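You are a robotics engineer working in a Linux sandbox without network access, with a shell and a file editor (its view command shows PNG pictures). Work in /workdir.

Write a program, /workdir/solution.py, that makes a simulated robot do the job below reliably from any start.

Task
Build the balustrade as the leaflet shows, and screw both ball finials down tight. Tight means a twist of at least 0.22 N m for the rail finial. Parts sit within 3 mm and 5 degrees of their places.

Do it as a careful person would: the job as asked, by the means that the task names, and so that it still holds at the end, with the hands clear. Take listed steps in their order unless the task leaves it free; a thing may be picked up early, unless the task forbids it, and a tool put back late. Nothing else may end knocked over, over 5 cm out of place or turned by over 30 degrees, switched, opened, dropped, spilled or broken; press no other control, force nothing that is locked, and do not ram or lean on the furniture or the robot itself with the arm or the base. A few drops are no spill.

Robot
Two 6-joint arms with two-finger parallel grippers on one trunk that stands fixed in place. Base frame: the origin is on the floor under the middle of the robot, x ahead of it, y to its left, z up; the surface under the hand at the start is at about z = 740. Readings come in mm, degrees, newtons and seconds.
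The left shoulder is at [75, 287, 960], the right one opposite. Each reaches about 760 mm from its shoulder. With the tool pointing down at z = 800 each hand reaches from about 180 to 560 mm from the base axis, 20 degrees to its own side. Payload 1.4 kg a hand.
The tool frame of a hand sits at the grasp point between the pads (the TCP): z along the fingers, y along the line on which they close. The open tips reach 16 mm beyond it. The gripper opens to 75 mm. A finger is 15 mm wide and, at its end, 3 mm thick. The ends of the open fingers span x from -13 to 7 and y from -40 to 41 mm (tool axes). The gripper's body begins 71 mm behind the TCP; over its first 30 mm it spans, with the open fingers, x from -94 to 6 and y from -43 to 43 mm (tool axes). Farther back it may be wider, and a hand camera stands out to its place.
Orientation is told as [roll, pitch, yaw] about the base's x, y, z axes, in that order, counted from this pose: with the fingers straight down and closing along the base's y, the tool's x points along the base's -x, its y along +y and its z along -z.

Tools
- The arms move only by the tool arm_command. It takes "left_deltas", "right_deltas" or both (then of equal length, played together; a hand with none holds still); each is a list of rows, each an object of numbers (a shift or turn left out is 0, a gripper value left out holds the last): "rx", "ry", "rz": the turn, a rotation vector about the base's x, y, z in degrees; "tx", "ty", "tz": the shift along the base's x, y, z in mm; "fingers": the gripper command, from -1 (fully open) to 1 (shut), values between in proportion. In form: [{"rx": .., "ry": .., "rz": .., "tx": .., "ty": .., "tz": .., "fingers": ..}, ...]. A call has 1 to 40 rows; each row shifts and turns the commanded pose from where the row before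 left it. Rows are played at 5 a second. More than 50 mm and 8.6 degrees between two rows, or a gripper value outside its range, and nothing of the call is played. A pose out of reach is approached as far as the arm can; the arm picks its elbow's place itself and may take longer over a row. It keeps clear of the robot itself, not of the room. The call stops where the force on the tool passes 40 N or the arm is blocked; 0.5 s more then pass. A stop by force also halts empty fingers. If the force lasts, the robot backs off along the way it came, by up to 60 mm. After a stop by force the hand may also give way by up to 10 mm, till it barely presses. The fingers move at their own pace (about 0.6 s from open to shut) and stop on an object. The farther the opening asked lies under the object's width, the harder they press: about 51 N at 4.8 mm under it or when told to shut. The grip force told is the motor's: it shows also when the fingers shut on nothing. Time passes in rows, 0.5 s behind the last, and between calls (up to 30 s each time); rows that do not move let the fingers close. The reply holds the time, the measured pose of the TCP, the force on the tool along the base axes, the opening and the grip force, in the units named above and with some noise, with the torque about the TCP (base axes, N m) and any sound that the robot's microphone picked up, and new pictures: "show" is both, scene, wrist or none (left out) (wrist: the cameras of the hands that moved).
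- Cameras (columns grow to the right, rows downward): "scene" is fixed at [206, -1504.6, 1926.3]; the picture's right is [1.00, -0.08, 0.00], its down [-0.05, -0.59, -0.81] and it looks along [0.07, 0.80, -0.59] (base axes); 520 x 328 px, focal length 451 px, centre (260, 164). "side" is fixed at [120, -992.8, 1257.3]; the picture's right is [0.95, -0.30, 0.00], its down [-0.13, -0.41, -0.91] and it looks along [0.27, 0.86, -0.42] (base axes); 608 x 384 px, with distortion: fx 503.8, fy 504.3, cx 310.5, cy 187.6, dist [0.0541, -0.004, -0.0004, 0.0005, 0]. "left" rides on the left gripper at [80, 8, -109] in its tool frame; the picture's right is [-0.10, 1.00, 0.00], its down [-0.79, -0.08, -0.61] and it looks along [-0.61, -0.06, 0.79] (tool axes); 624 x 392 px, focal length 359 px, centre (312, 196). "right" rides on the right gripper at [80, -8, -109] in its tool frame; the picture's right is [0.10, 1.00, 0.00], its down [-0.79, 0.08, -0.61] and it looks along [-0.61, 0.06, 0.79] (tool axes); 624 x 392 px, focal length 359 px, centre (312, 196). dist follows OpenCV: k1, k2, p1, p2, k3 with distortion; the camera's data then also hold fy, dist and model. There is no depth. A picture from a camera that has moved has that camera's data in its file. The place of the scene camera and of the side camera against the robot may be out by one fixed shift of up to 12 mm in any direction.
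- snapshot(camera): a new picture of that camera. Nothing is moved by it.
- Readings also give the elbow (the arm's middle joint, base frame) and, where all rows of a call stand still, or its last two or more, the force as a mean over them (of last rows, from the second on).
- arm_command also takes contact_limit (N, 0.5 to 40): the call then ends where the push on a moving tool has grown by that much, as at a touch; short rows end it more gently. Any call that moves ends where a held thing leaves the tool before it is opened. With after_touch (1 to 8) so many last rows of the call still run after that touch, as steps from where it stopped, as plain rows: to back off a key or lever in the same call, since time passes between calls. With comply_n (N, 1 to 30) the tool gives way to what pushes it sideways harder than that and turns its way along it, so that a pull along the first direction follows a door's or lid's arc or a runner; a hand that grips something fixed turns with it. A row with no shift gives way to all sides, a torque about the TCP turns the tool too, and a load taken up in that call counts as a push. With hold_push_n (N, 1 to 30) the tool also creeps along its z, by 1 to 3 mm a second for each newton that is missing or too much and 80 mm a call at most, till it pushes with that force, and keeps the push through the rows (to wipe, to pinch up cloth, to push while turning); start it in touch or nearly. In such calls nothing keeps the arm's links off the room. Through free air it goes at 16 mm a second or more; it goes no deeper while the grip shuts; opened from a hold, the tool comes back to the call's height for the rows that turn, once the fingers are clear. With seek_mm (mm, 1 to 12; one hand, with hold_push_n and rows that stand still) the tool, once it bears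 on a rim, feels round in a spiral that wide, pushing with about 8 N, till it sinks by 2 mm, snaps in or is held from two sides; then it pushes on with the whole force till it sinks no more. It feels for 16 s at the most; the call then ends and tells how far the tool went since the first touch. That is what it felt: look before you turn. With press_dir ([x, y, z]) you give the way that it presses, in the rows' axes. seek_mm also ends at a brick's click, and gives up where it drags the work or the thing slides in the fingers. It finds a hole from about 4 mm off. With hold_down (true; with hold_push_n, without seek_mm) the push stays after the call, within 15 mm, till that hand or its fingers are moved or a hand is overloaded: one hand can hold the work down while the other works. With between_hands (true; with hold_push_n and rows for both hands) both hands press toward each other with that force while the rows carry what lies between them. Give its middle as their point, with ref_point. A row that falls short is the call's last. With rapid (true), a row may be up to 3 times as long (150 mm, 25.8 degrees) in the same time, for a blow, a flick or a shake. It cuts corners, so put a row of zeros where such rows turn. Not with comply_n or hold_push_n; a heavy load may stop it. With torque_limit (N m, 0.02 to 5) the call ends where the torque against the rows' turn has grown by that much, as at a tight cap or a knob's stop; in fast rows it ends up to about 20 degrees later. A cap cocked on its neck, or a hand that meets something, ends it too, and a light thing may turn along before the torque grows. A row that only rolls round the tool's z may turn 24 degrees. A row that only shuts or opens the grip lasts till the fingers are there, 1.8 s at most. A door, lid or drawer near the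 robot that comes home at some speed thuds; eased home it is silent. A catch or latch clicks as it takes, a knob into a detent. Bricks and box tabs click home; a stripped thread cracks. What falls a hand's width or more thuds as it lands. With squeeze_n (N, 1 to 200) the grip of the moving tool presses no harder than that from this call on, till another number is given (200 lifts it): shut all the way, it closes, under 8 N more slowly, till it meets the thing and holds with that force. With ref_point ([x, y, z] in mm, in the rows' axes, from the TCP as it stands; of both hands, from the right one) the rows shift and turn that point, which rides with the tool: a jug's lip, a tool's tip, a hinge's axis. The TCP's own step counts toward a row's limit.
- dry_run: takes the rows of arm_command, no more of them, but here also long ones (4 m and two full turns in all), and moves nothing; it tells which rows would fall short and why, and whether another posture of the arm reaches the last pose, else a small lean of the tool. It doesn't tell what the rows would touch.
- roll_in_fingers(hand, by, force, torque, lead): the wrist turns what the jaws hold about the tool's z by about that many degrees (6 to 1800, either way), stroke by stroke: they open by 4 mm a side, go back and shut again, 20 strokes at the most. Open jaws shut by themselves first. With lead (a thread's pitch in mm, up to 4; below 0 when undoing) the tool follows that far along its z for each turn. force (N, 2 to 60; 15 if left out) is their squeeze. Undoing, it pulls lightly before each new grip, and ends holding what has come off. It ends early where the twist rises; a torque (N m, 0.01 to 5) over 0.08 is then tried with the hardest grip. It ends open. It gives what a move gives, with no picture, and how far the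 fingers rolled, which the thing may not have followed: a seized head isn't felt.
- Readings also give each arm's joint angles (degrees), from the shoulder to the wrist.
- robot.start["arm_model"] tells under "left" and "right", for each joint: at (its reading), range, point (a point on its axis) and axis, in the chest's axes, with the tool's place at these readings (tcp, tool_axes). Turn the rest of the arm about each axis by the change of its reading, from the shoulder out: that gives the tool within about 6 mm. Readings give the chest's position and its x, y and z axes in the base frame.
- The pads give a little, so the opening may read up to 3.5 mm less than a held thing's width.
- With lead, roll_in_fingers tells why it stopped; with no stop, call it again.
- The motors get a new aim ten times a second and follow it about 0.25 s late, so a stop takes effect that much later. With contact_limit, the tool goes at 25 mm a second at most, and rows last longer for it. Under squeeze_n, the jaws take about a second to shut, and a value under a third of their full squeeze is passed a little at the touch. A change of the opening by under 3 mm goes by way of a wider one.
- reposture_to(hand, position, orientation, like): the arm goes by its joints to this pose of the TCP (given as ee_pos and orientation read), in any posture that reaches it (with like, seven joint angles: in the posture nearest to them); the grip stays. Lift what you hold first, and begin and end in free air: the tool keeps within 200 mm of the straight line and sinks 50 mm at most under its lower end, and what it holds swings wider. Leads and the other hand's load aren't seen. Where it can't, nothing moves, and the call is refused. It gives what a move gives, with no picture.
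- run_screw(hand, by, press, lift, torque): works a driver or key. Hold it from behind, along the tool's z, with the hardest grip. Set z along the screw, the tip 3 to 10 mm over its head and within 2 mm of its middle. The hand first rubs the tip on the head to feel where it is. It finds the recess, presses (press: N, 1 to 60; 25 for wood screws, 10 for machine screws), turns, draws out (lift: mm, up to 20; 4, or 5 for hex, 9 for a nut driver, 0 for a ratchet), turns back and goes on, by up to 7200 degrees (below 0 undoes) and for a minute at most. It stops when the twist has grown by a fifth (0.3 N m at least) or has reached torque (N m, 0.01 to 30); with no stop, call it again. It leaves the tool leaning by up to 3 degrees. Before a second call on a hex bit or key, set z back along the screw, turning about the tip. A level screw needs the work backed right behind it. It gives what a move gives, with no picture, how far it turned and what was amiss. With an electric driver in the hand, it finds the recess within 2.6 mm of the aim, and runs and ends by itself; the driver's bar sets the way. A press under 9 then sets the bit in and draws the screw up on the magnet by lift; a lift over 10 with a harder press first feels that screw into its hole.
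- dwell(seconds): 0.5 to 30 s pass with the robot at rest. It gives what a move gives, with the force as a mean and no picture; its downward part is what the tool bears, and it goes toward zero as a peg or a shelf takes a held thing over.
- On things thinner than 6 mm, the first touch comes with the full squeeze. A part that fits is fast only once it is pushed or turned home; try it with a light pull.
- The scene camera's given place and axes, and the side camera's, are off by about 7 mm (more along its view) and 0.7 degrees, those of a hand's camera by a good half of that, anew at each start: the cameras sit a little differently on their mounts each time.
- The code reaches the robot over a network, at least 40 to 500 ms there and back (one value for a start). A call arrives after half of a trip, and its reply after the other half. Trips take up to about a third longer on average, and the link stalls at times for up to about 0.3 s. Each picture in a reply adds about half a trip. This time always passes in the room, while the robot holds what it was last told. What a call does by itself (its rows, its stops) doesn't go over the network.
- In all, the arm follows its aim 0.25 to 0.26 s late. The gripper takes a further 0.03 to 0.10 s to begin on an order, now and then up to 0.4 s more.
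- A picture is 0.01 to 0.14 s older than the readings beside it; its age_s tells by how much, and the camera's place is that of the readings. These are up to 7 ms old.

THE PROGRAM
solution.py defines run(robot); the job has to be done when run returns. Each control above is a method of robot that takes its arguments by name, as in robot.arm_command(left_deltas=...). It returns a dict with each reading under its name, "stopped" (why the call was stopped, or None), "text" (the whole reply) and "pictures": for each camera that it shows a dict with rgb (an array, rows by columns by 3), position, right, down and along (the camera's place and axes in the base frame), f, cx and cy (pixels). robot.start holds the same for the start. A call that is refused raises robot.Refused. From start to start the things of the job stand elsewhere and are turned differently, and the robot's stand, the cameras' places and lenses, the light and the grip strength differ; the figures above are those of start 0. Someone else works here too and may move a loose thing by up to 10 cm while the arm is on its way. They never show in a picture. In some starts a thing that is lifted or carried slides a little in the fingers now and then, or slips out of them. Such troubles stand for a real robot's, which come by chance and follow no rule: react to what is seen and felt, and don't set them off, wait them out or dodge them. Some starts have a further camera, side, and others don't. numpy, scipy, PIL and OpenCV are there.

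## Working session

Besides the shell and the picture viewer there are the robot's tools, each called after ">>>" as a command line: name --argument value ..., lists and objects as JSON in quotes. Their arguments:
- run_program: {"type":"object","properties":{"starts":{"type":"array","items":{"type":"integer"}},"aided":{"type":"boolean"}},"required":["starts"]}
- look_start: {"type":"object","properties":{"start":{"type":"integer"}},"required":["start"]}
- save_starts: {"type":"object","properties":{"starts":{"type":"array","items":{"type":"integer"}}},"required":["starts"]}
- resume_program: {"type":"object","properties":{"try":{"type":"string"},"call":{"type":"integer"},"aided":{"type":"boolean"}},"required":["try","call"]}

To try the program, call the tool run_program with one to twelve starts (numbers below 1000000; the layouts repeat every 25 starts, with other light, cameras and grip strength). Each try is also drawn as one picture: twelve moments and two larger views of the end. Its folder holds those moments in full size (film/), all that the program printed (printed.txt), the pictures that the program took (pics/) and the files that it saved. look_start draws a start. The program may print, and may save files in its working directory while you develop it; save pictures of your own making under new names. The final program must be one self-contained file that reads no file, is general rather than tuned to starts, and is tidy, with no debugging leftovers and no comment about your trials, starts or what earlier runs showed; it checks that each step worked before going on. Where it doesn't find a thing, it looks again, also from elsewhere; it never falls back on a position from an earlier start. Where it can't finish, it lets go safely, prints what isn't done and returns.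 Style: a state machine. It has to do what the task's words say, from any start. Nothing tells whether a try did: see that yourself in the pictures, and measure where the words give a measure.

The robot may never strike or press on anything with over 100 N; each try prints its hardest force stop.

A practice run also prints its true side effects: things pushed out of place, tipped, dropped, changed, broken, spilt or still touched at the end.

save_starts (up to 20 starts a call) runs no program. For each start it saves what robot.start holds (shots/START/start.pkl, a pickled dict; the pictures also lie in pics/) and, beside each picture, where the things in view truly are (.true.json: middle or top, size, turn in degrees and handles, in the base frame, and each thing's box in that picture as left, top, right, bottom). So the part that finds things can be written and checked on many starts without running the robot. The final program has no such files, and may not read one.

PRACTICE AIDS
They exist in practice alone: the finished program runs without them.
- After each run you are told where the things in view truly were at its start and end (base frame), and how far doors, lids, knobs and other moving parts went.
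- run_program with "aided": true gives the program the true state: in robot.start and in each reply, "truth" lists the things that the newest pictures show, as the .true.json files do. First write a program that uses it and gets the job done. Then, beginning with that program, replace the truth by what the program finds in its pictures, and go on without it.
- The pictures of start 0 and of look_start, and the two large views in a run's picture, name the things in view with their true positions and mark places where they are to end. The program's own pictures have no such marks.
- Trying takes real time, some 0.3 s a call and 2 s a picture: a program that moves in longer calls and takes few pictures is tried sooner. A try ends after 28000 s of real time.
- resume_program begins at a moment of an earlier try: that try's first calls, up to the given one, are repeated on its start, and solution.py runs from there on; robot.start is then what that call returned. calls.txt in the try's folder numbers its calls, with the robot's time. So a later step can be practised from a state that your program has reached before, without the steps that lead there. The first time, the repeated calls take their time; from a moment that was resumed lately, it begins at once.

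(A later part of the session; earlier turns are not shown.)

>>> run_program --starts '[13,14,15,16,17,18,19,20,21,22,23,24]' --aided true

```text
start 13: the program ran to its end; ended at 536 s after 189 calls; force stops 0; side effects: none; picture: runs/011_start13/film.png
truly, at the start (base frame, mm): balustrade base middle [450.0, -40.0, 844.0], turned -90.0 degrees; post foot cover middle [366.0, 382.0, 764.0], turned -166.0 degrees; post foot cover middle [210.0, 387.0, 761.0], turned 75.0 degrees; plain baluster middle [451.0, 337.0, 837.0], turned -87.0 degrees; plain baluster middle [454.0, 277.0, 837.0], turned -87.0 degrees; plain baluster middle [457.0, 217.0, 837.0], turned -87.0 degrees; baluster sleeve middle [495.0, 179.0, 778.0], turned 13.0 degrees; baluster cup middle [542.0, 252.0, 755.0], turned 25.0 degrees; baluster sleeve middle [331.0, 210.0, 778.0], turned -134.0 degrees; baluster bead middle [287.0, -505.0, 756.0], turned -13.0 degrees; baluster bead middle [214.0, -170.0, 756.0], turned 50.0 degrees; slim urn middle [533.0, -316.0, 762.0], turned 75.0 degrees; top rail middle [273.0, -11.0, 761.0], turned -122.0 degrees; finial collar middle [240.0, -275.0, 761.0], turned -90.0 degrees; finial collar middle [240.0, -345.0, 761.0], turned -90.0 degrees; rail finial middle [446.0, -237.0, 778.0], turned 69.0 degrees
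truly, at the end (base frame, mm): balustrade base middle [450.0, -40.0, 844.0], turned -90.0 degrees; post foot cover middle [366.0, 382.0, 764.0], turned -166.0 degrees; post foot cover middle [210.0, 387.0, 761.0], turned 75.0 degrees; plain baluster middle [451.0, 337.0, 837.0], turned -87.0 degrees; plain baluster middle [454.0, 277.0, 837.0], turned -87.0 degrees; plain baluster middle [457.0, 217.0, 837.0], turned -87.0 degrees; baluster sleeve middle [495.0, 179.0, 778.0], turned 13.0 degrees; baluster cup middle [542.0, 252.0, 755.0], turned 25.0 degrees; baluster sleeve middle [331.0, 210.0, 778.0], turned -134.0 degrees; baluster bead middle [287.0, -505.0, 756.0], turned -13.0 degrees; baluster bead middle [214.0, -170.0, 756.0], turned 50.0 degrees; slim urn middle [533.0, -316.0, 762.0], turned 75.0 degrees; top rail middle [273.0, -11.0, 761.0], turned -122.0 degrees; finial collar middle [240.0, -275.0, 761.0], turned -90.0 degrees; finial collar middle [240.0, -345.0, 761.0], turned -90.0 degrees; rail finial middle [446.0, -237.0, 778.0], turned 69.0 degrees

start 14: the program ran to its end; ended at 530 s after 190 calls; force stops 0; side effects: none; picture: runs/011_start14/film.png
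truly, at the start (base frame, mm): balustrade base middle [412.0, 392.0, 844.0], turned -135.0 degrees; post foot cover middle [328.0, 574.0, 749.0], turned -140.0 degrees; post foot cover middle [57.0, 550.0, 756.0], turned 31.0 degrees; plain baluster middle [195.0, 595.0, 837.0], turned -39.0 degrees; plain baluster middle [242.0, 557.0, 837.0], turned -39.0 degrees; plain baluster middle [288.0, 519.0, 837.0], turned -39.0 degrees; baluster sleeve middle [139.0, 585.0, 778.0], turned -161.0 degrees; baluster cup middle [272.0, 658.0, 755.0], turned -87.0 degrees; baluster sleeve middle [522.0, 307.0, 763.0], turned 98.0 degrees; baluster bead middle [664.0, 234.0, 760.0], turned -52.0 degrees; baluster bead middle [704.0, -73.0, 756.0], turned -61.0 degrees; slim urn middle [623.0, -28.0, 786.0], turned 160.0 degrees; top rail middle [297.0, 128.0, 749.0], turned -46.0 degrees; finial collar middle [470.0, 11.0, 761.0], turned -45.0 degrees; finial collar middle [513.0, 177.0, 746.0], turned -87.0 degrees; rail finial middle [506.0, 63.0, 778.0], turned -45.0 degrees
truly, at the end (base frame, mm): balustrade base middle [412.0, 392.0, 844.0], turned -135.0 degrees; post foot cover middle [328.0, 574.0, 749.0], turned -140.0 degrees; post foot cover middle [57.0, 550.0, 756.0], turned 31.0 degrees; plain baluster middle [195.0, 595.0, 837.0], turned -39.0 degrees; plain baluster middle [242.0, 557.0, 837.0], turned -39.0 degrees; plain baluster middle [288.0, 519.0, 837.0], turned -39.0 degrees; baluster sleeve middle [139.0, 585.0, 778.0], turned -161.0 degrees; baluster cup middle [272.0, 658.0, 755.0], turned -87.0 degrees; baluster sleeve middle [522.0, 307.0, 763.0], turned 98.0 degrees; baluster bead middle [664.0, 234.0, 760.0], turned -52.0 degrees; baluster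 bead middle [704.0, -73.0, 756.0], turned -61.0 degrees; slim urn middle [623.0, -28.0, 786.0], turned 160.0 degrees; top rail middle [297.0, 128.0, 749.0], turned -46.0 degrees; finial collar middle [470.0, 11.0, 761.0], turned -45.0 degrees; finial collar middle [513.0, 177.0, 746.0], turned -87.0 degrees; rail finial middle [506.0, 63.0, 778.0], turned -45.0 degrees

start 15: the program ran to its end; ended at 520 s after 187 calls; force stops 0; side effects: none; picture: runs/011_start15/film.png
truly, at the start (base frame, mm): balustrade base middle [400.0, -90.0, 844.0], turned -90.0 degrees; post foot cover middle [281.0, 239.0, 764.0], turned -119.0 degrees; post foot cover middle [391.0, 379.0, 749.0], turned 8.0 degrees; plain baluster middle [410.0, 275.0, 837.0], turned -90.0 degrees; plain baluster middle [410.0, 215.0, 837.0], turned -90.0 degrees; plain baluster middle [410.0, 155.0, 837.0], turned -90.0 degrees; baluster sleeve middle [215.0, 197.0, 778.0], turned -54.0 degrees; baluster cup middle [199.0, 362.0, 755.0], turned 50.0 degrees; baluster sleeve middle [310.0, 82.0, 763.0], turned -5.0 degrees; baluster bead middle [291.0, -282.0, 771.0], turned -46.0 degrees; baluster bead middle [219.0, -567.0, 756.0], turned 43.0 degrees; slim urn middle [288.0, -416.0, 786.0], turned -179.0 degrees; top rail middle [205.0, -95.0, 771.0], turned -94.0 degrees; finial collar middle [190.0, -325.0, 761.0], turned -90.0 degrees; finial collar middle [190.0, -395.0, 761.0], turned -90.0 degrees; rail finial middle [230.0, -501.0, 778.0], turned -97.0 degrees
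truly, at the end (base frame, mm): balustrade base middle [400.0, -90.0, 844.0], turned -90.0 degrees; post foot cover middle [281.0, 239.0, 764.0], turned -119.0 degrees; post foot cover middle [391.0, 379.0, 749.0], turned 8.0 degrees; plain baluster middle [410.0, 275.0, 837.0], turned -90.0 degrees; plain baluster middle [410.0, 215.0, 837.0], turned -90.0 degrees; plain baluster middle [410.0, 155.0, 837.0], turned -90.0 degrees; baluster sleeve middle [215.0, 197.0, 778.0], turned -54.0 degrees; baluster cup middle [199.0, 362.0, 755.0], turned 50.0 degrees; baluster sleeve middle [310.0, 82.0, 763.0], turned -5.0 degrees; baluster bead middle [291.0, -282.0, 771.0], turned -46.0 degrees; baluster bead middle [219.0, -567.0, 756.0], turned 43.0 degrees; slim urn middle [288.0, -416.0, 786.0], turned -179.0 degrees; top rail middle [205.0, -95.0, 771.0], turned -94.0 degrees; finial collar middle [190.0, -325.0, 761.0], turned -90.0 degrees; finial collar middle [190.0, -395.0, 761.0], turned -90.0 degrees; rail finial middle [230.0, -501.0, 778.0], turned -97.0 degrees

start 16: the program ran to its end; ended at 533 s after 186 calls; force stops 0; side effects: none; picture: runs/011_start16/film.png
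truly, at the start (base frame, mm): balustrade base middle [600.0, -27.0, 844.0], turned 27.0 degrees; post foot cover middle [642.0, 292.0, 749.0], turned -133.0 degrees; post foot cover middle [388.0, 421.0, 749.0], turned 43.0 degrees; plain baluster middle [560.0, 325.0, 837.0], turned -90.0 degrees; plain baluster middle [560.0, 265.0, 837.0], turned -90.0 degrees; plain baluster middle [560.0, 205.0, 837.0], turned -90.0 degrees; baluster sleeve middle [358.0, 229.0, 778.0], turned 60.0 degrees; baluster cup middle [293.0, 399.0, 755.0], turned 35.0 degrees; baluster sleeve middle [459.0, 419.0, 763.0], turned -65.0 degrees; baluster bead middle [562.0, -280.0, 771.0], turned -96.0 degrees; baluster bead middle [490.0, -240.0, 771.0], turned 43.0 degrees; slim urn middle [339.0, -498.0, 771.0], turned -137.0 degrees; top rail middle [379.0, -33.0, 771.0], turned -94.0 degrees; finial collar middle [299.0, -193.0, 746.0], turned -116.0 degrees; finial collar middle [340.0, -345.0, 761.0], turned -90.0 degrees; rail finial middle [498.0, -568.0, 756.0], turned -156.0 degrees
truly, at the end (base frame, mm): balustrade base middle [600.0, -27.0, 844.0], turned 27.0 degrees; post foot cover middle [642.0, 292.0, 749.0], turned -133.0 degrees; post foot cover middle [388.0, 421.0, 749.0], turned 43.0 degrees; plain baluster middle [560.0, 325.0, 837.0], turned -90.0 degrees; plain baluster middle [560.0, 265.0, 837.0], turned -90.0 degrees; plain baluster middle [560.0, 205.0, 837.0], turned -90.0 degrees; baluster sleeve middle [358.0, 229.0, 778.0], turned 60.0 degrees; baluster cup middle [293.0, 399.0, 755.0], turned 35.0 degrees; baluster sleeve middle [459.0, 419.0, 763.0], turned -65.0 degrees; baluster bead middle [562.0, -280.0, 771.0], turned -96.0 degrees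; baluster bead middle [490.0, -240.0, 771.0], turned 43.0 degrees; slim urn middle [339.0, -498.0, 771.0], turned -137.0 degrees; top rail middle [379.0, -33.0, 771.0], turned -94.0 degrees; finial collar middle [299.0, -193.0, 746.0], turned -116.0 degrees; finial collar middle [340.0, -345.0, 761.0], turned -90.0 degrees; rail finial middle [498.0, -568.0, 756.0], turned -156.0 degrees

start 17: the program ran to its end; ended at 555 s after 188 calls; force stops 0; side effects: none; picture: runs/011_start17/film.png
truly, at the start (base frame, mm): balustrade base middle [470.0, -51.0, 844.0], turned -91.0 degrees; post foot cover middle [450.0, 422.0, 749.0], turned 14.0 degrees; post foot cover middle [531.0, 270.0, 749.0], turned 117.0 degrees; plain baluster middle [454.0, 320.0, 837.0], turned -87.0 degrees; plain baluster middle [457.0, 260.0, 837.0], turned -87.0 degrees; plain baluster middle [461.0, 200.0, 837.0], turned -87.0 degrees; baluster sleeve middle [272.0, 267.0, 778.0], turned -30.0 degrees; baluster cup middle [311.0, 351.0, 770.0], turned -146.0 degrees; baluster sleeve middle [334.0, 429.0, 763.0], turned -48.0 degrees; baluster bead middle [204.0, -494.0, 756.0], turned 13.0 degrees; baluster bead middle [435.0, -271.0, 771.0], turned -108.0 degrees; slim urn middle [278.0, -280.0, 786.0], turned 53.0 degrees; top rail middle [261.0, -61.0, 771.0], turned -88.0 degrees; finial collar middle [212.0, -289.0, 761.0], turned -90.0 degrees; finial collar middle [212.0, -359.0, 761.0], turned -90.0 degrees; rail finial middle [335.0, -137.0, 763.0], turned 19.0 degrees
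truly, at the end (base frame, mm): balustrade base middle [470.0, -51.0, 844.0], turned -91.0 degrees; post foot cover middle [450.0, 422.0, 749.0], turned 14.0 degrees; post foot cover middle [531.0, 270.0, 749.0], turned 117.0 degrees; plain baluster middle [454.0, 320.0, 837.0], turned -87.0 degrees; plain baluster middle [457.0, 260.0, 837.0], turned -87.0 degrees; plain baluster middle [461.0, 200.0, 837.0], turned -87.0 degrees; baluster sleeve middle [272.0, 267.0, 778.0], turned -30.0 degrees; baluster cup middle [311.0, 351.0, 770.0], turned -146.0 degrees; baluster sleeve middle [334.0, 429.0, 763.0], turned -48.0 degrees; baluster bead middle [204.0, -494.0, 756.0], turned 13.0 degrees; baluster bead middle [435.0, -271.0, 771.0], turned -108.0 degrees; slim urn middle [278.0, -280.0, 786.0], turned 53.0 degrees; top rail middle [261.0, -61.0, 771.0], turned -88.0 degrees; finial collar middle [212.0, -289.0, 761.0], turned -90.0 degrees; finial collar middle [212.0, -359.0, 761.0], turned -90.0 degrees; rail finial middle [335.0, -137.0, 763.0], turned 19.0 degrees

start 18: the program ran to its end; ended at 555 s after 186 calls; force stops 0; side effects: none; picture: runs/011_start18/film.png
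truly, at the start (base frame, mm): balustrade base middle [504.0, 26.0, 844.0], turned 172.0 degrees; post foot cover middle [526.0, 339.0, 749.0], turned 125.0 degrees; post foot cover middle [235.0, 377.0, 764.0], turned 65.0 degrees; plain baluster middle [460.0, 375.0, 837.0], turned -90.0 degrees; plain baluster middle [460.0, 315.0, 837.0], turned -90.0 degrees; plain baluster middle [460.0, 255.0, 837.0], turned -90.0 degrees; baluster sleeve middle [458.0, 450.0, 763.0], turned 120.0 degrees; baluster cup middle [305.0, 265.0, 770.0], turned -144.0 degrees; baluster sleeve middle [411.0, 357.0, 778.0], turned -94.0 degrees; baluster bead middle [455.0, -394.0, 771.0], turned 49.0 degrees; baluster bead middle [324.0, -366.0, 771.0], turned 20.0 degrees; slim urn middle [535.0, -245.0, 761.0], turned -114.0 degrees; top rail middle [285.0, 5.0, 771.0], turned -96.0 degrees; finial collar middle [240.0, -225.0, 761.0], turned -90.0 degrees; finial collar middle [219.0, -443.0, 746.0], turned 80.0 degrees; rail finial middle [393.0, -201.0, 778.0], turned -171.0 degrees
truly, at the end (base frame, mm): balustrade base middle [504.0, 26.0, 844.0], turned 172.0 degrees; post foot cover middle [526.0, 339.0, 749.0], turned 125.0 degrees; post foot cover middle [235.0, 377.0, 764.0], turned 65.0 degrees; plain baluster middle [460.0, 375.0, 837.0], turned -90.0 degrees; plain baluster middle [460.0, 315.0, 837.0], turned -90.0 degrees; plain baluster middle [460.0, 255.0, 837.0], turned -90.0 degrees; baluster sleeve middle [458.0, 450.0, 763.0], turned 120.0 degrees; baluster cup middle [305.0, 265.0, 770.0], turned -144.0 degrees; baluster sleeve middle [411.0, 357.0, 778.0], turned -94.0 degrees; baluster bead middle [455.0, -394.0, 771.0], turned 49.0 degrees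; baluster bead middle [324.0, -366.0, 771.0], turned 20.0 degrees; slim urn middle [535.0, -245.0, 761.0], turned -114.0 degrees; top rail middle [285.0, 5.0, 771.0], turned -96.0 degrees; finial collar middle [240.0, -225.0, 761.0], turned -90.0 degrees; finial collar middle [219.0, -443.0, 746.0], turned 80.0 degrees; rail finial middle [393.0, -201.0, 778.0], turned -171.0 degrees

start 19: the program ran to its end; ended at 459 s after 186 calls; force stops 0; side effects: none; picture: runs/011_start19/film.png
truly, at the start (base frame, mm): balustrade base middle [552.0, 439.0, 844.0], turned -104.0 degrees; post foot cover middle [321.0, 648.0, 749.0], turned -36.0 degrees; plain baluster middle [237.0, 626.0, 837.0], turned -45.0 degrees; plain baluster middle [279.0, 583.0, 837.0], turned -45.0 degrees; plain baluster middle [322.0, 541.0, 837.0], turned -45.0 degrees; baluster sleeve middle [286.0, 394.0, 763.0], turned -98.0 degrees; baluster cup middle [167.0, 573.0, 770.0], turned 89.0 degrees; baluster sleeve middle [192.0, 696.0, 763.0], turned 90.0 degrees; baluster bead middle [429.0, 62.0, 756.0], turned 45.0 degrees; baluster bead middle [658.0, 100.0, 771.0], turned -109.0 degrees; slim urn middle [605.0, -47.0, 786.0], turned 80.0 degrees; top rail middle [356.0, 220.0, 771.0], turned -46.0 degrees; finial collar middle [506.0, 46.0, 761.0], turned -45.0 degrees; finial collar middle [511.0, 163.0, 746.0], turned 156.0 degrees; rail finial middle [639.0, 180.0, 778.0], turned 127.0 degrees; rail finial middle [569.0, 130.0, 778.0], turned 9.0 degrees
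truly, at the end (base frame, mm): balustrade base middle [552.0, 439.0, 844.0], turned -104.0 degrees; post foot cover middle [321.0, 648.0, 749.0], turned -36.0 degrees; plain baluster middle [237.0, 626.0, 837.0], turned -45.0 degrees; plain baluster middle [279.0, 583.0, 837.0], turned -45.0 degrees; plain baluster middle [322.0, 541.0, 837.0], turned -45.0 degrees; baluster sleeve middle [286.0, 394.0, 763.0], turned -98.0 degrees; baluster cup middle [167.0, 573.0, 770.0], turned 89.0 degrees; baluster sleeve middle [192.0, 696.0, 763.0], turned 90.0 degrees; baluster bead middle [429.0, 62.0, 756.0], turned 45.0 degrees; baluster bead middle [658.0, 100.0, 771.0], turned -109.0 degrees; slim urn middle [605.0, -47.0, 786.0], turned 80.0 degrees; top rail middle [356.0, 220.0, 771.0], turned -46.0 degrees; finial collar middle [506.0, 46.0, 761.0], turned -45.0 degrees; finial collar middle [511.0, 163.0, 746.0], turned 156.0 degrees; rail finial middle [639.0, 180.0, 778.0], turned 127.0 degrees; rail finial middle [569.0, 130.0, 778.0], turned 9.0 degrees

start 20: the program ran to its end; ended at 480 s after 187 calls; force stops 0; side effects: none; picture: runs/011_start20/film.png
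truly, at the start (base frame, mm): balustrade base middle [506.0, 0.0, 844.0], turned -89.0 degrees; post foot cover middle [449.0, 311.0, 764.0], turned -23.0 degrees; post foot cover middle [275.0, 243.0, 764.0], turned 19.0 degrees; plain baluster middle [510.0, 374.0, 837.0], turned -90.0 degrees; plain baluster middle [511.0, 314.0, 837.0], turned -90.0 degrees; plain baluster middle [511.0, 254.0, 837.0], turned -90.0 degrees; baluster sleeve middle [416.0, 161.0, 751.0], turned -179.0 degrees; baluster cup middle [424.0, 485.0, 755.0], turned -115.0 degrees; baluster sleeve middle [252.0, 392.0, 778.0], turned 127.0 degrees; baluster bead middle [389.0, -81.0, 756.0], turned -11.0 degrees; baluster bead middle [288.0, -310.0, 771.0], turned 69.0 degrees; slim urn middle [532.0, -342.0, 786.0], turned -46.0 degrees; top rail middle [304.0, -10.0, 771.0], turned -90.0 degrees; finial collar middle [290.0, -225.0, 761.0], turned -90.0 degrees; finial collar middle [298.0, -448.0, 746.0], turned 78.0 degrees; rail finial middle [341.0, -200.0, 778.0], turned -80.0 degrees
truly, at the end (base frame, mm): balustrade base middle [506.0, 0.0, 844.0], turned -89.0 degrees; post foot cover middle [449.0, 311.0, 764.0], turned -23.0 degrees; post foot cover middle [275.0, 243.0, 764.0], turned 19.0 degrees; plain baluster middle [510.0, 374.0, 837.0], turned -90.0 degrees; plain baluster middle [511.0, 314.0, 837.0], turned -90.0 degrees; plain baluster middle [511.0, 254.0, 837.0], turned -90.0 degrees; baluster sleeve middle [416.0, 161.0, 751.0], turned -179.0 degrees; baluster cup middle [424.0, 485.0, 755.0], turned -115.0 degrees; baluster sleeve middle [252.0, 392.0, 778.0], turned 127.0 degrees; baluster bead middle [389.0, -81.0, 756.0], turned -11.0 degrees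; baluster bead middle [288.0, -310.0, 771.0], turned 69.0 degrees; slim urn middle [532.0, -342.0, 786.0], turned -46.0 degrees; top rail middle [304.0, -10.0, 771.0], turned -90.0 degrees; finial collar middle [290.0, -225.0, 761.0], turned -90.0 degrees; finial collar middle [298.0, -448.0, 746.0], turned 78.0 degrees; rail finial middle [341.0, -200.0, 778.0], turned -80.0 degrees

start 21: the program ran to its end; ended at 494 s after 186 calls; force stops 0; side effects: none; picture: runs/011_start21/film.png
truly, at the start (base frame, mm): balustrade base middle [702.0, 96.0, 844.0], turned 168.0 degrees; post foot cover middle [507.0, 317.0, 764.0], turned 74.0 degrees; post foot cover middle [627.0, 449.0, 749.0], turned -130.0 degrees; plain baluster middle [560.0, 475.0, 837.0], turned -90.0 degrees; plain baluster middle [560.0, 415.0, 837.0], turned -90.0 degrees; plain baluster middle [560.0, 355.0, 837.0], turned -90.0 degrees; baluster sleeve middle [259.0, 426.0, 751.0], turned 89.0 degrees; baluster cup middle [468.0, 581.0, 755.0], turned 156.0 degrees; baluster sleeve middle [406.0, 363.0, 778.0], turned -142.0 degrees; baluster bead middle [594.0, -257.0, 756.0], turned 119.0 degrees; baluster bead middle [279.0, -99.0, 771.0], turned -45.0 degrees; slim urn middle [316.0, -305.0, 786.0], turned 52.0 degrees; top rail middle [360.0, 114.0, 771.0], turned -90.0 degrees; finial collar middle [296.0, 137.0, 746.0], turned -156.0 degrees; finial collar middle [416.0, -366.0, 746.0], turned 13.0 degrees; rail finial middle [434.0, 31.0, 763.0], turned 125.0 degrees
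truly, at the end (base frame, mm): balustrade base middle [702.0, 96.0, 844.0], turned 168.0 degrees; post foot cover middle [507.0, 317.0, 764.0], turned 74.0 degrees; post foot cover middle [627.0, 449.0, 749.0], turned -130.0 degrees; plain baluster middle [560.0, 475.0, 837.0], turned -90.0 degrees; plain baluster middle [560.0, 415.0, 837.0], turned -90.0 degrees; plain baluster middle [560.0, 355.0, 837.0], turned -90.0 degrees; baluster sleeve middle [259.0, 426.0, 751.0], turned 89.0 degrees; baluster cup middle [468.0, 581.0, 755.0], turned 156.0 degrees; baluster sleeve middle [406.0, 363.0, 778.0], turned -142.0 degrees; baluster bead middle [594.0, -257.0, 756.0], turned 119.0 degrees; baluster bead middle [279.0, -99.0, 771.0], turned -45.0 degrees; slim urn middle [316.0, -305.0, 786.0], turned 52.0 degrees; top rail middle [360.0, 114.0, 771.0], turned -90.0 degrees; finial collar middle [296.0, 137.0, 746.0], turned -156.0 degrees; finial collar middle [416.0, -366.0, 746.0], turned 13.0 degrees; rail finial middle [434.0, 31.0, 763.0], turned 125.0 degrees

start 22: the program ran to its end; ended at 505 s after 186 calls; force stops 0; side effects: none; picture: runs/011_start22/film.png
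truly, at the start (base frame, mm): balustrade base middle [464.0, 18.0, 844.0], turned -92.0 degrees; post foot cover middle [324.0, 418.0, 764.0], turned 11.0 degrees; post foot cover middle [239.0, 323.0, 764.0], turned -91.0 degrees; plain baluster middle [460.0, 375.0, 837.0], turned -90.0 degrees; plain baluster middle [460.0, 315.0, 837.0], turned -90.0 degrees; plain baluster middle [460.0, 255.0, 837.0], turned -90.0 degrees; baluster sleeve middle [253.0, 170.0, 751.0], turned -180.0 degrees; baluster cup middle [182.0, 232.0, 762.0], turned -80.0 degrees; baluster sleeve middle [185.0, 458.0, 763.0], turned 30.0 degrees; baluster bead middle [362.0, -437.0, 756.0], turned -82.0 degrees; baluster bead middle [431.0, -202.0, 771.0], turned 47.0 degrees; slim urn middle [258.0, -465.0, 771.0], turned 121.0 degrees; top rail middle [329.0, 31.0, 749.0], turned -94.0 degrees; finial collar middle [194.0, -60.0, 746.0], turned 167.0 degrees; finial collar middle [240.0, -295.0, 761.0], turned -90.0 degrees; rail finial middle [325.0, -355.0, 778.0], turned -97.0 degrees
truly, at the end (base frame, mm): balustrade base middle [464.0, 18.0, 844.0], turned -92.0 degrees; post foot cover middle [324.0, 418.0, 764.0], turned 11.0 degrees; post foot cover middle [239.0, 323.0, 764.0], turned -91.0 degrees; plain baluster middle [460.0, 375.0, 837.0], turned -90.0 degrees; plain baluster middle [460.0, 315.0, 837.0], turned -90.0 degrees; plain baluster middle [460.0, 255.0, 837.0], turned -90.0 degrees; baluster sleeve middle [253.0, 170.0, 751.0], turned -180.0 degrees; baluster cup middle [182.0, 232.0, 762.0], turned -80.0 degrees; baluster sleeve middle [185.0, 458.0, 763.0], turned 30.0 degrees; baluster bead middle [362.0, -437.0, 756.0], turned -82.0 degrees;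 baluster bead middle [431.0, -202.0, 771.0], turned 47.0 degrees; slim urn middle [258.0, -465.0, 771.0], turned 121.0 degrees; top rail middle [329.0, 31.0, 749.0], turned -94.0 degrees; finial collar middle [194.0, -60.0, 746.0], turned 167.0 degrees; finial collar middle [240.0, -295.0, 761.0], turned -90.0 degrees; rail finial middle [334.0, -277.0, 778.0], turned -103.0 degrees

start 23: the program ran to its end; ended at 535 s after 187 calls; force stops 0; side effects: none; picture: runs/011_start23/film.png
truly, at the start (base frame, mm): balustrade base middle [458.0, 0.0, 844.0], turned -89.0 degrees; post foot cover middle [391.0, 464.0, 749.0], turned -16.0 degrees; post foot cover middle [255.0, 446.0, 757.0], turned -170.0 degrees; plain baluster middle [472.0, 365.0, 837.0], turned -92.0 degrees; plain baluster middle [470.0, 305.0, 837.0], turned -92.0 degrees; plain baluster middle [468.0, 245.0, 837.0], turned -92.0 degrees; baluster sleeve middle [316.0, 116.0, 763.0], turned 85.0 degrees; baluster cup middle [376.0, 286.0, 770.0], turned 103.0 degrees; baluster sleeve middle [337.0, 220.0, 778.0], turned -9.0 degrees; baluster bead middle [366.0, -204.0, 771.0], turned 39.0 degrees; baluster bead middle [400.0, -483.0, 756.0], turned 56.0 degrees; slim urn middle [577.0, -321.0, 771.0], turned -75.0 degrees; top rail middle [253.0, 13.0, 771.0], turned -92.0 degrees; finial collar middle [240.0, -225.0, 761.0], turned -90.0 degrees; finial collar middle [348.0, -40.0, 746.0], turned -81.0 degrees; rail finial middle [247.0, -448.0, 763.0], turned -126.0 degrees
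truly, at the end (base frame, mm): balustrade base middle [458.0, 0.0, 844.0], turned -89.0 degrees; post foot cover middle [391.0, 464.0, 749.0], turned -16.0 degrees; post foot cover middle [255.0, 446.0, 757.0], turned -170.0 degrees; plain baluster middle [472.0, 365.0, 837.0], turned -92.0 degrees; plain baluster middle [470.0, 305.0, 837.0], turned -92.0 degrees; plain baluster middle [468.0, 245.0, 837.0], turned -92.0 degrees; baluster sleeve middle [316.0, 116.0, 763.0], turned 85.0 degrees; baluster cup middle [376.0, 286.0, 770.0], turned 103.0 degrees; baluster sleeve middle [337.0, 220.0, 778.0], turned -9.0 degrees; baluster bead middle [366.0, -204.0, 771.0], turned 39.0 degrees; baluster bead middle [400.0, -483.0, 756.0], turned 56.0 degrees; slim urn middle [577.0, -321.0, 771.0], turned -75.0 degrees; top rail middle [253.0, 13.0, 771.0], turned -92.0 degrees; finial collar middle [240.0, -225.0, 761.0], turned -90.0 degrees; finial collar middle [348.0, -40.0, 746.0], turned -81.0 degrees; rail finial middle [247.0, -448.0, 763.0], turned -126.0 degrees

start 24: the program ran to its end; ended at 540 s after 187 calls; force stops 0; side effects: none; picture: runs/011_start24/film.png
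truly, at the start (base frame, mm): balustrade base middle [589.0, -84.0, 844.0], turned -17.0 degrees; post foot cover middle [513.0, 364.0, 757.0], turned 121.0 degrees; post foot cover middle [357.0, 255.0, 764.0], turned -122.0 degrees; plain baluster middle [510.0, 286.0, 837.0], turned -97.0 degrees; plain baluster middle [502.0, 227.0, 837.0], turned -97.0 degrees; plain baluster middle [494.0, 167.0, 837.0], turned -97.0 degrees; baluster sleeve middle [267.0, 311.0, 778.0], turned -178.0 degrees; baluster cup middle [352.0, 342.0, 770.0], turned -17.0 degrees; baluster sleeve middle [240.0, -124.0, 763.0], turned 7.0 degrees; baluster bead middle [452.0, -452.0, 771.0], turned -35.0 degrees; baluster bead middle [370.0, -550.0, 756.0], turned -178.0 degrees; slim urn middle [557.0, -336.0, 786.0], turned 158.0 degrees; top rail middle [310.0, -90.0, 771.0], turned -90.0 degrees; finial collar middle [305.0, -320.0, 761.0], turned -90.0 degrees; finial collar middle [429.0, -547.0, 746.0], turned -140.0 degrees; rail finial middle [373.0, -161.0, 763.0], turned -67.0 degrees
truly, at the end (base frame, mm): balustrade base middle [589.0, -84.0, 844.0], turned -17.0 degrees; post foot cover middle [357.0, 255.0, 764.0], turned -122.0 degrees; plain baluster middle [510.0, 286.0, 837.0], turned -97.0 degrees; plain baluster middle [502.0, 227.0, 837.0], turned -97.0 degrees; plain baluster middle [494.0, 167.0, 837.0], turned -97.0 degrees; baluster sleeve middle [267.0, 311.0, 778.0], turned -178.0 degrees; baluster cup middle [352.0, 342.0, 770.0], turned -17.0 degrees; baluster sleeve middle [240.0, -124.0, 763.0], turned 7.0 degrees; baluster bead middle [452.0, -452.0, 771.0], turned -35.0 degrees; baluster bead middle [370.0, -550.0, 756.0], turned -178.0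 degrees; slim urn middle [557.0, -336.0, 786.0], turned 158.0 degrees; top rail middle [310.0, -90.0, 771.0], turned -90.0 degrees; finial collar middle [305.0, -320.0, 761.0], turned -90.0 degrees; finial collar middle [429.0, -547.0, 746.0], turned -140.0 degrees; rail finial middle [373.0, -161.0, 763.0], turned -67.0 degrees; rail finial middle [492.0, -343.0, 778.0], turned -114.0 degrees
```

```bash
cd /workdir; wc -l ba0.py ba1.py ba2.py; cat ba0.py ba1.py | head -150; cat runs/010_start1/pics/026_left.json | head -c 600; ls runs/010_start1/pics | sed -n 8,14p; ls runs/010_start1
```

```text
  59 ba0.py
  46 ba1.py
  44 ba2.py
 149 total
import pickle,numpy as np,cv2,sys,time
from kin import *
from scipy.sparse import lil_matrix,coo_matrix
from scipy.optimize import least_squares
np.set_printoptions(precision=2,suppress=True,linewidth=170)
F=359.4;C=np.array([311.5,195.5])
def load(run):
    V=[]
    for n,k,r in pickle.load(open(run+'/log.pkl','rb')):
        for h,p in (r.get('pictures') or {}).items():
            if h in('left','right') and h+'_ee_pos' in r:
                V.append(dict(h=h,rgb=p['rgb'],c=np.array(p['position']),R=Rot.from_matrix(np.c_[p['right'],p['down'],p['along']]).as_matrix(),a=canon(h,r[h+'_joint angles']),p=np.array(r[h+'_ee_pos']),T=rpy(r[h+'_orientation']),gap=r[h+'_finger_gap'],cmd=k.get('cmd'),truth=r.get('truth')))
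    return V
def proj(c,R,X):
    d=(X-c)@R
    return d[...,:2]/d[...,2:]*F+C
def rays(R,u): return np.c_[(u-C)/F,np.ones(len(u))]@R.T
def onplane(c,R,u,z):
    d=rays(R,u);return c+d*((z-c[2])/d[:,2])[:,None]
if __name__=='__main__':
    run=sys.argv[1];V=load(run)
    # static mask per hand/gap
    for h in('left','right'):
        for op in(0,1):
            S=[v for v in V if v['h']==h and (v['gap']>30)==op]
            g=np.array([v['rgb'].astype('f') for v in S]);ch=np.abs(g[...,0]-g[...,2])/(g.sum(-1)+10)
            m=(np.median(ch,0)<0.05)&(np.median(g.mean(-1),0)<95)
            m=cv2.dilate(cv2.morphologyEx(m.astype('B'),cv2.MORPH_OPEN,np.ones((3,3))),np.ones((13,13)))
            for v in S: v['mask']=(1-m)*255
    sift=cv2.SIFT_create(2500,contrastThreshold=0.008,edgeThreshold=15)
    for v in V:
        # rectified view
        S=1.0;O=np.array([50.,-650]);M=np.array([[S,0,O[0]],[0,S,O[1]],[0,0,745.]])-np.outer(v['c'],[0,0,1])
        H=np.array([[F,0,C[0]],[0,F,C[1]],[0,0,1]])@v['R'].T@M
        g=cv2.cvtColor(v['rgb'],cv2.COLOR_RGB2GRAY)
        w=cv2.warpPerspective(g,H,(800,1300),flags=cv2.WARP_INVERSE_MAP|cv2.INTER_CUBIC,borderMode=cv2.BORDER_REPLICATE)
        m=cv2.erode(cv2.warpPerspective(v['mask'],H,(800,1300),flags=cv2.WARP_INVERSE_MAP|cv2.INTER_NEAREST),np.ones((7,7)))
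        yy,xx=np.mgrid[:1300,:800];m[(H[2,0]*xx+H[2,1]*yy+H[2,2])<50]=0
        k=sift.detect(w,m)
        for x in k: x.angle=0
        k=list({(x.pt,x.size):x for x in k}.values())
        k,d=sift.compute(w,k)
        q=np.array([x.pt for x in k]);u=np.c_[q,np.ones(len(q))]@H.T
        v['u']=u[:,:2]/u[:,2:];v['d']=d;v['q']=q
    M=[]
    for i in range(len(V)):
        for j in range(i):
            a,b=V[i],V[j]
            D=(a['d']**2).sum(1)[:,None]+(b['d']**2).sum(1)-2*a['d']@b['d'].T
            far=(abs(a['q'][:,None,0]-b['q'][:,0])>80)|(abs(a['q'][:,None,1]-b['q'][:,1])>80)
            D[far]=1e9
            k=D.argmin(1);d1=D[np.arange(len(k)),k];mut=D.argmin(0)[k]==np.arange(len(k));D[np.arange(len(k)),k]=1e9;d2=D.min(1)
            ok=np.flatnonzero(mut&(d1<0.6*d2)&(d1<1e8))
            if len(ok)<15: continue
            H,inl=cv2.findHomography(a['q'][ok],b['q'][k[ok]],cv2.RANSAC,1.5)
            if H is None or inl.sum()<15: continue
            ok=ok[inl.ravel()>0];M.append((i,j,a['u'][ok],b['u'][k[ok]]))
    print(len(V),len(M),np.median([len(m[2]) for m in M]))
    pickle.dump(M,open(run+'/M.pkl','wb'))
from ba0 import *
from scipy.sparse.csgraph import connected_components
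import scipy.sparse as sp
def skew(v):
    S=np.zeros(v.shape+(3,));S[...,0,1]=-v[...,2];S[...,0,2]=v[...,1];S[...,1,2]=-v[...,0];return S-np.swapaxes(S,-1,-2)
run=sys.argv[1];V=load(run);M=pickle.load(open(run+'/M.pkl','rb'))
ids={};E=[]
for i,j,ua,ub in M:
    for x,y in zip(ua,ub):
        E.append((ids.setdefault((i,*x),len(ids)),ids.setdefault((j,*y),len(ids))))
E=np.array(E);n,lab=connected_components(coo_matrix((np.ones(len(E)),E.T),(len(ids),)*2),directed=False)
K=np.array(list(ids));vi=K[:,0].astype(int);U=K[:,1:]
cnt=np.bincount(lab);keep=cnt[lab]>=3;vi,U,lab=vi[keep],U[keep],np.unique(lab[keep],return_inverse=True)[1];n=lab.max()+1
c=np.array([v['c'] for v in V]);R=np.array([v['R'] for v in V]);c0=c.copy();R00=R.copy()
X=np.zeros((n,3));P=np.array([onplane(c[i],R[i],u[None],745)[0] for i,u in zip(vi,U)]);np.add.at(X,lab,P);X/=np.bincount(lab)[:,None]
N=len(V)
for it in range(40):
    d=np.einsum('ni,nij->nj',X[lab]-c[vi],R[vi]);r=d[:,:2]/d[:,2:]*F+C-U
    Jd=np.zeros((len(r),2,3));Jd[:,0,0]=Jd[:,1,1]=F/d[:,2];Jd[:,:,2]=-F*d[:,:2]/d[:,2:]**2
    JX=Jd@R[vi].transpose(0,2,1);Jc=np.concatenate([-JX,JX@skew(X[lab]-c[vi])],2)
    sg=max(0.5,20*0.7**it);w=1/np.sqrt(1+(r**2).sum(1)/sg**2)
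    rows=np.arange(2*len(r)).reshape(-1,2,1)
    A=sp.csr_matrix(((Jc*w[:,None,None]).ravel(),(np.broadcast_to(rows,Jc.shape).ravel(),np.broadcast_to(vi[:,None,None]*6+np.arange(6),Jc.shape).ravel())),(2*len(r),6*N))
    B=sp.csr_matrix(((JX*w[:,None,None]).ravel(),(np.broadcast_to(rows,JX.shape).ravel(),np.broadcast_to(lab[:,None,None]*3+np.arange(3),JX.shape).ravel())),(2*len(r),3*n))
    rr=(r*w[:,None]).ravel()
    pz=1/(3 if it<10 else 3000)**2
    Hp=np.zeros((n,3,3));np.add.at(Hp,lab,np.einsum('nki,nkj,n->nij',JX,JX,w*w));Hp+=np.eye(3)*1e-6;Hp[:,2,2]+=pz
    gp=B.T@rr;gp[2::3]+=pz*(X[:,2]-745)
    Hi=sp.bsr_matrix((np.linalg.inv(Hp),np.arange(n),np.arange(n+1)),(3*n,3*n)).tocsr();W=A.T@B
    pr=np.tile([1/30**2]*3+[1/0.3**2]*3,N);e0=np.c_[c-c0,np.radians(tovec(R@R00.transpose(0,2,1)))].ravel()
    S=(A.T@A-W@Hi@W.T).toarray()+np.diag(pr);g=A.T@rr+pr*e0-W@(Hi@gp)
    dc=-np.linalg.solve(S,g);dX=-Hi@(gp+W.T@dc);dc=dc.reshape(N,6)
    c+=dc[:,:3];R=rv(np.degrees(dc[:,3:]))@R;X+=dX.reshape(n,3)
print(n,len(r),np.median(np.linalg.norm(r,axis=1)),np.bincount(vi,minlength=N))
# level on the table plane
Aa=np.c_[X[:,:2],np.ones(n)];best=0;rng=np.random.default_rng(0)
for t in range(20000):
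    k=rng.integers(n,size=3);pl_=np.linalg.lstsq(Aa[k],X[k,2],rcond=None)[0]
    if abs(pl_[:2]).max()>0.15: continue
    e=X[:,2]-Aa@pl_;sc=(abs(e)<0.7).sum()+(abs(e-15)<0.7).sum()
    if sc>best and (abs(e)<0.7).sum()>0.15*sc: best=sc;pl=pl_
for t in range(5):
    e=X[:,2]-Aa@pl;ok=abs(e)<1;o2=abs(e-15)<1;pl=np.linalg.lstsq(Aa[ok|o2],(X[:,2]-15*o2)[ok|o2],rcond=None)[0]
X=X-[0,0,15]
print(pl,np.histogram(e,np.arange(-22,8,1))[0])
pickle.dump(dict(c=c,R=R,X=X,pl=pl,ok=ok,n=np.bincount(vi,minlength=N),sd=np.sqrt(np.diag(np.linalg.inv(S))).reshape(N,6)),open(run+'/BA.pkl','wb'))
{"position": [378.4, 556.1, 1169.5], "right": [0.9139, 0.4035, 0.0443], "down": [0.4051, -0.9135, -0.0369], "along": [0.0256, 0.0517, -0.9983], "f": 359.4, "cx": 312.0, "cy": 196.0, "age_s": 0.037}000_side.png
008_left.json
008_left.png
010_left.json
010_left.png
013_left.json
013_left.png
calls.txt
film
film.png
log.pkl
pics
printed.txt
solution.py
```

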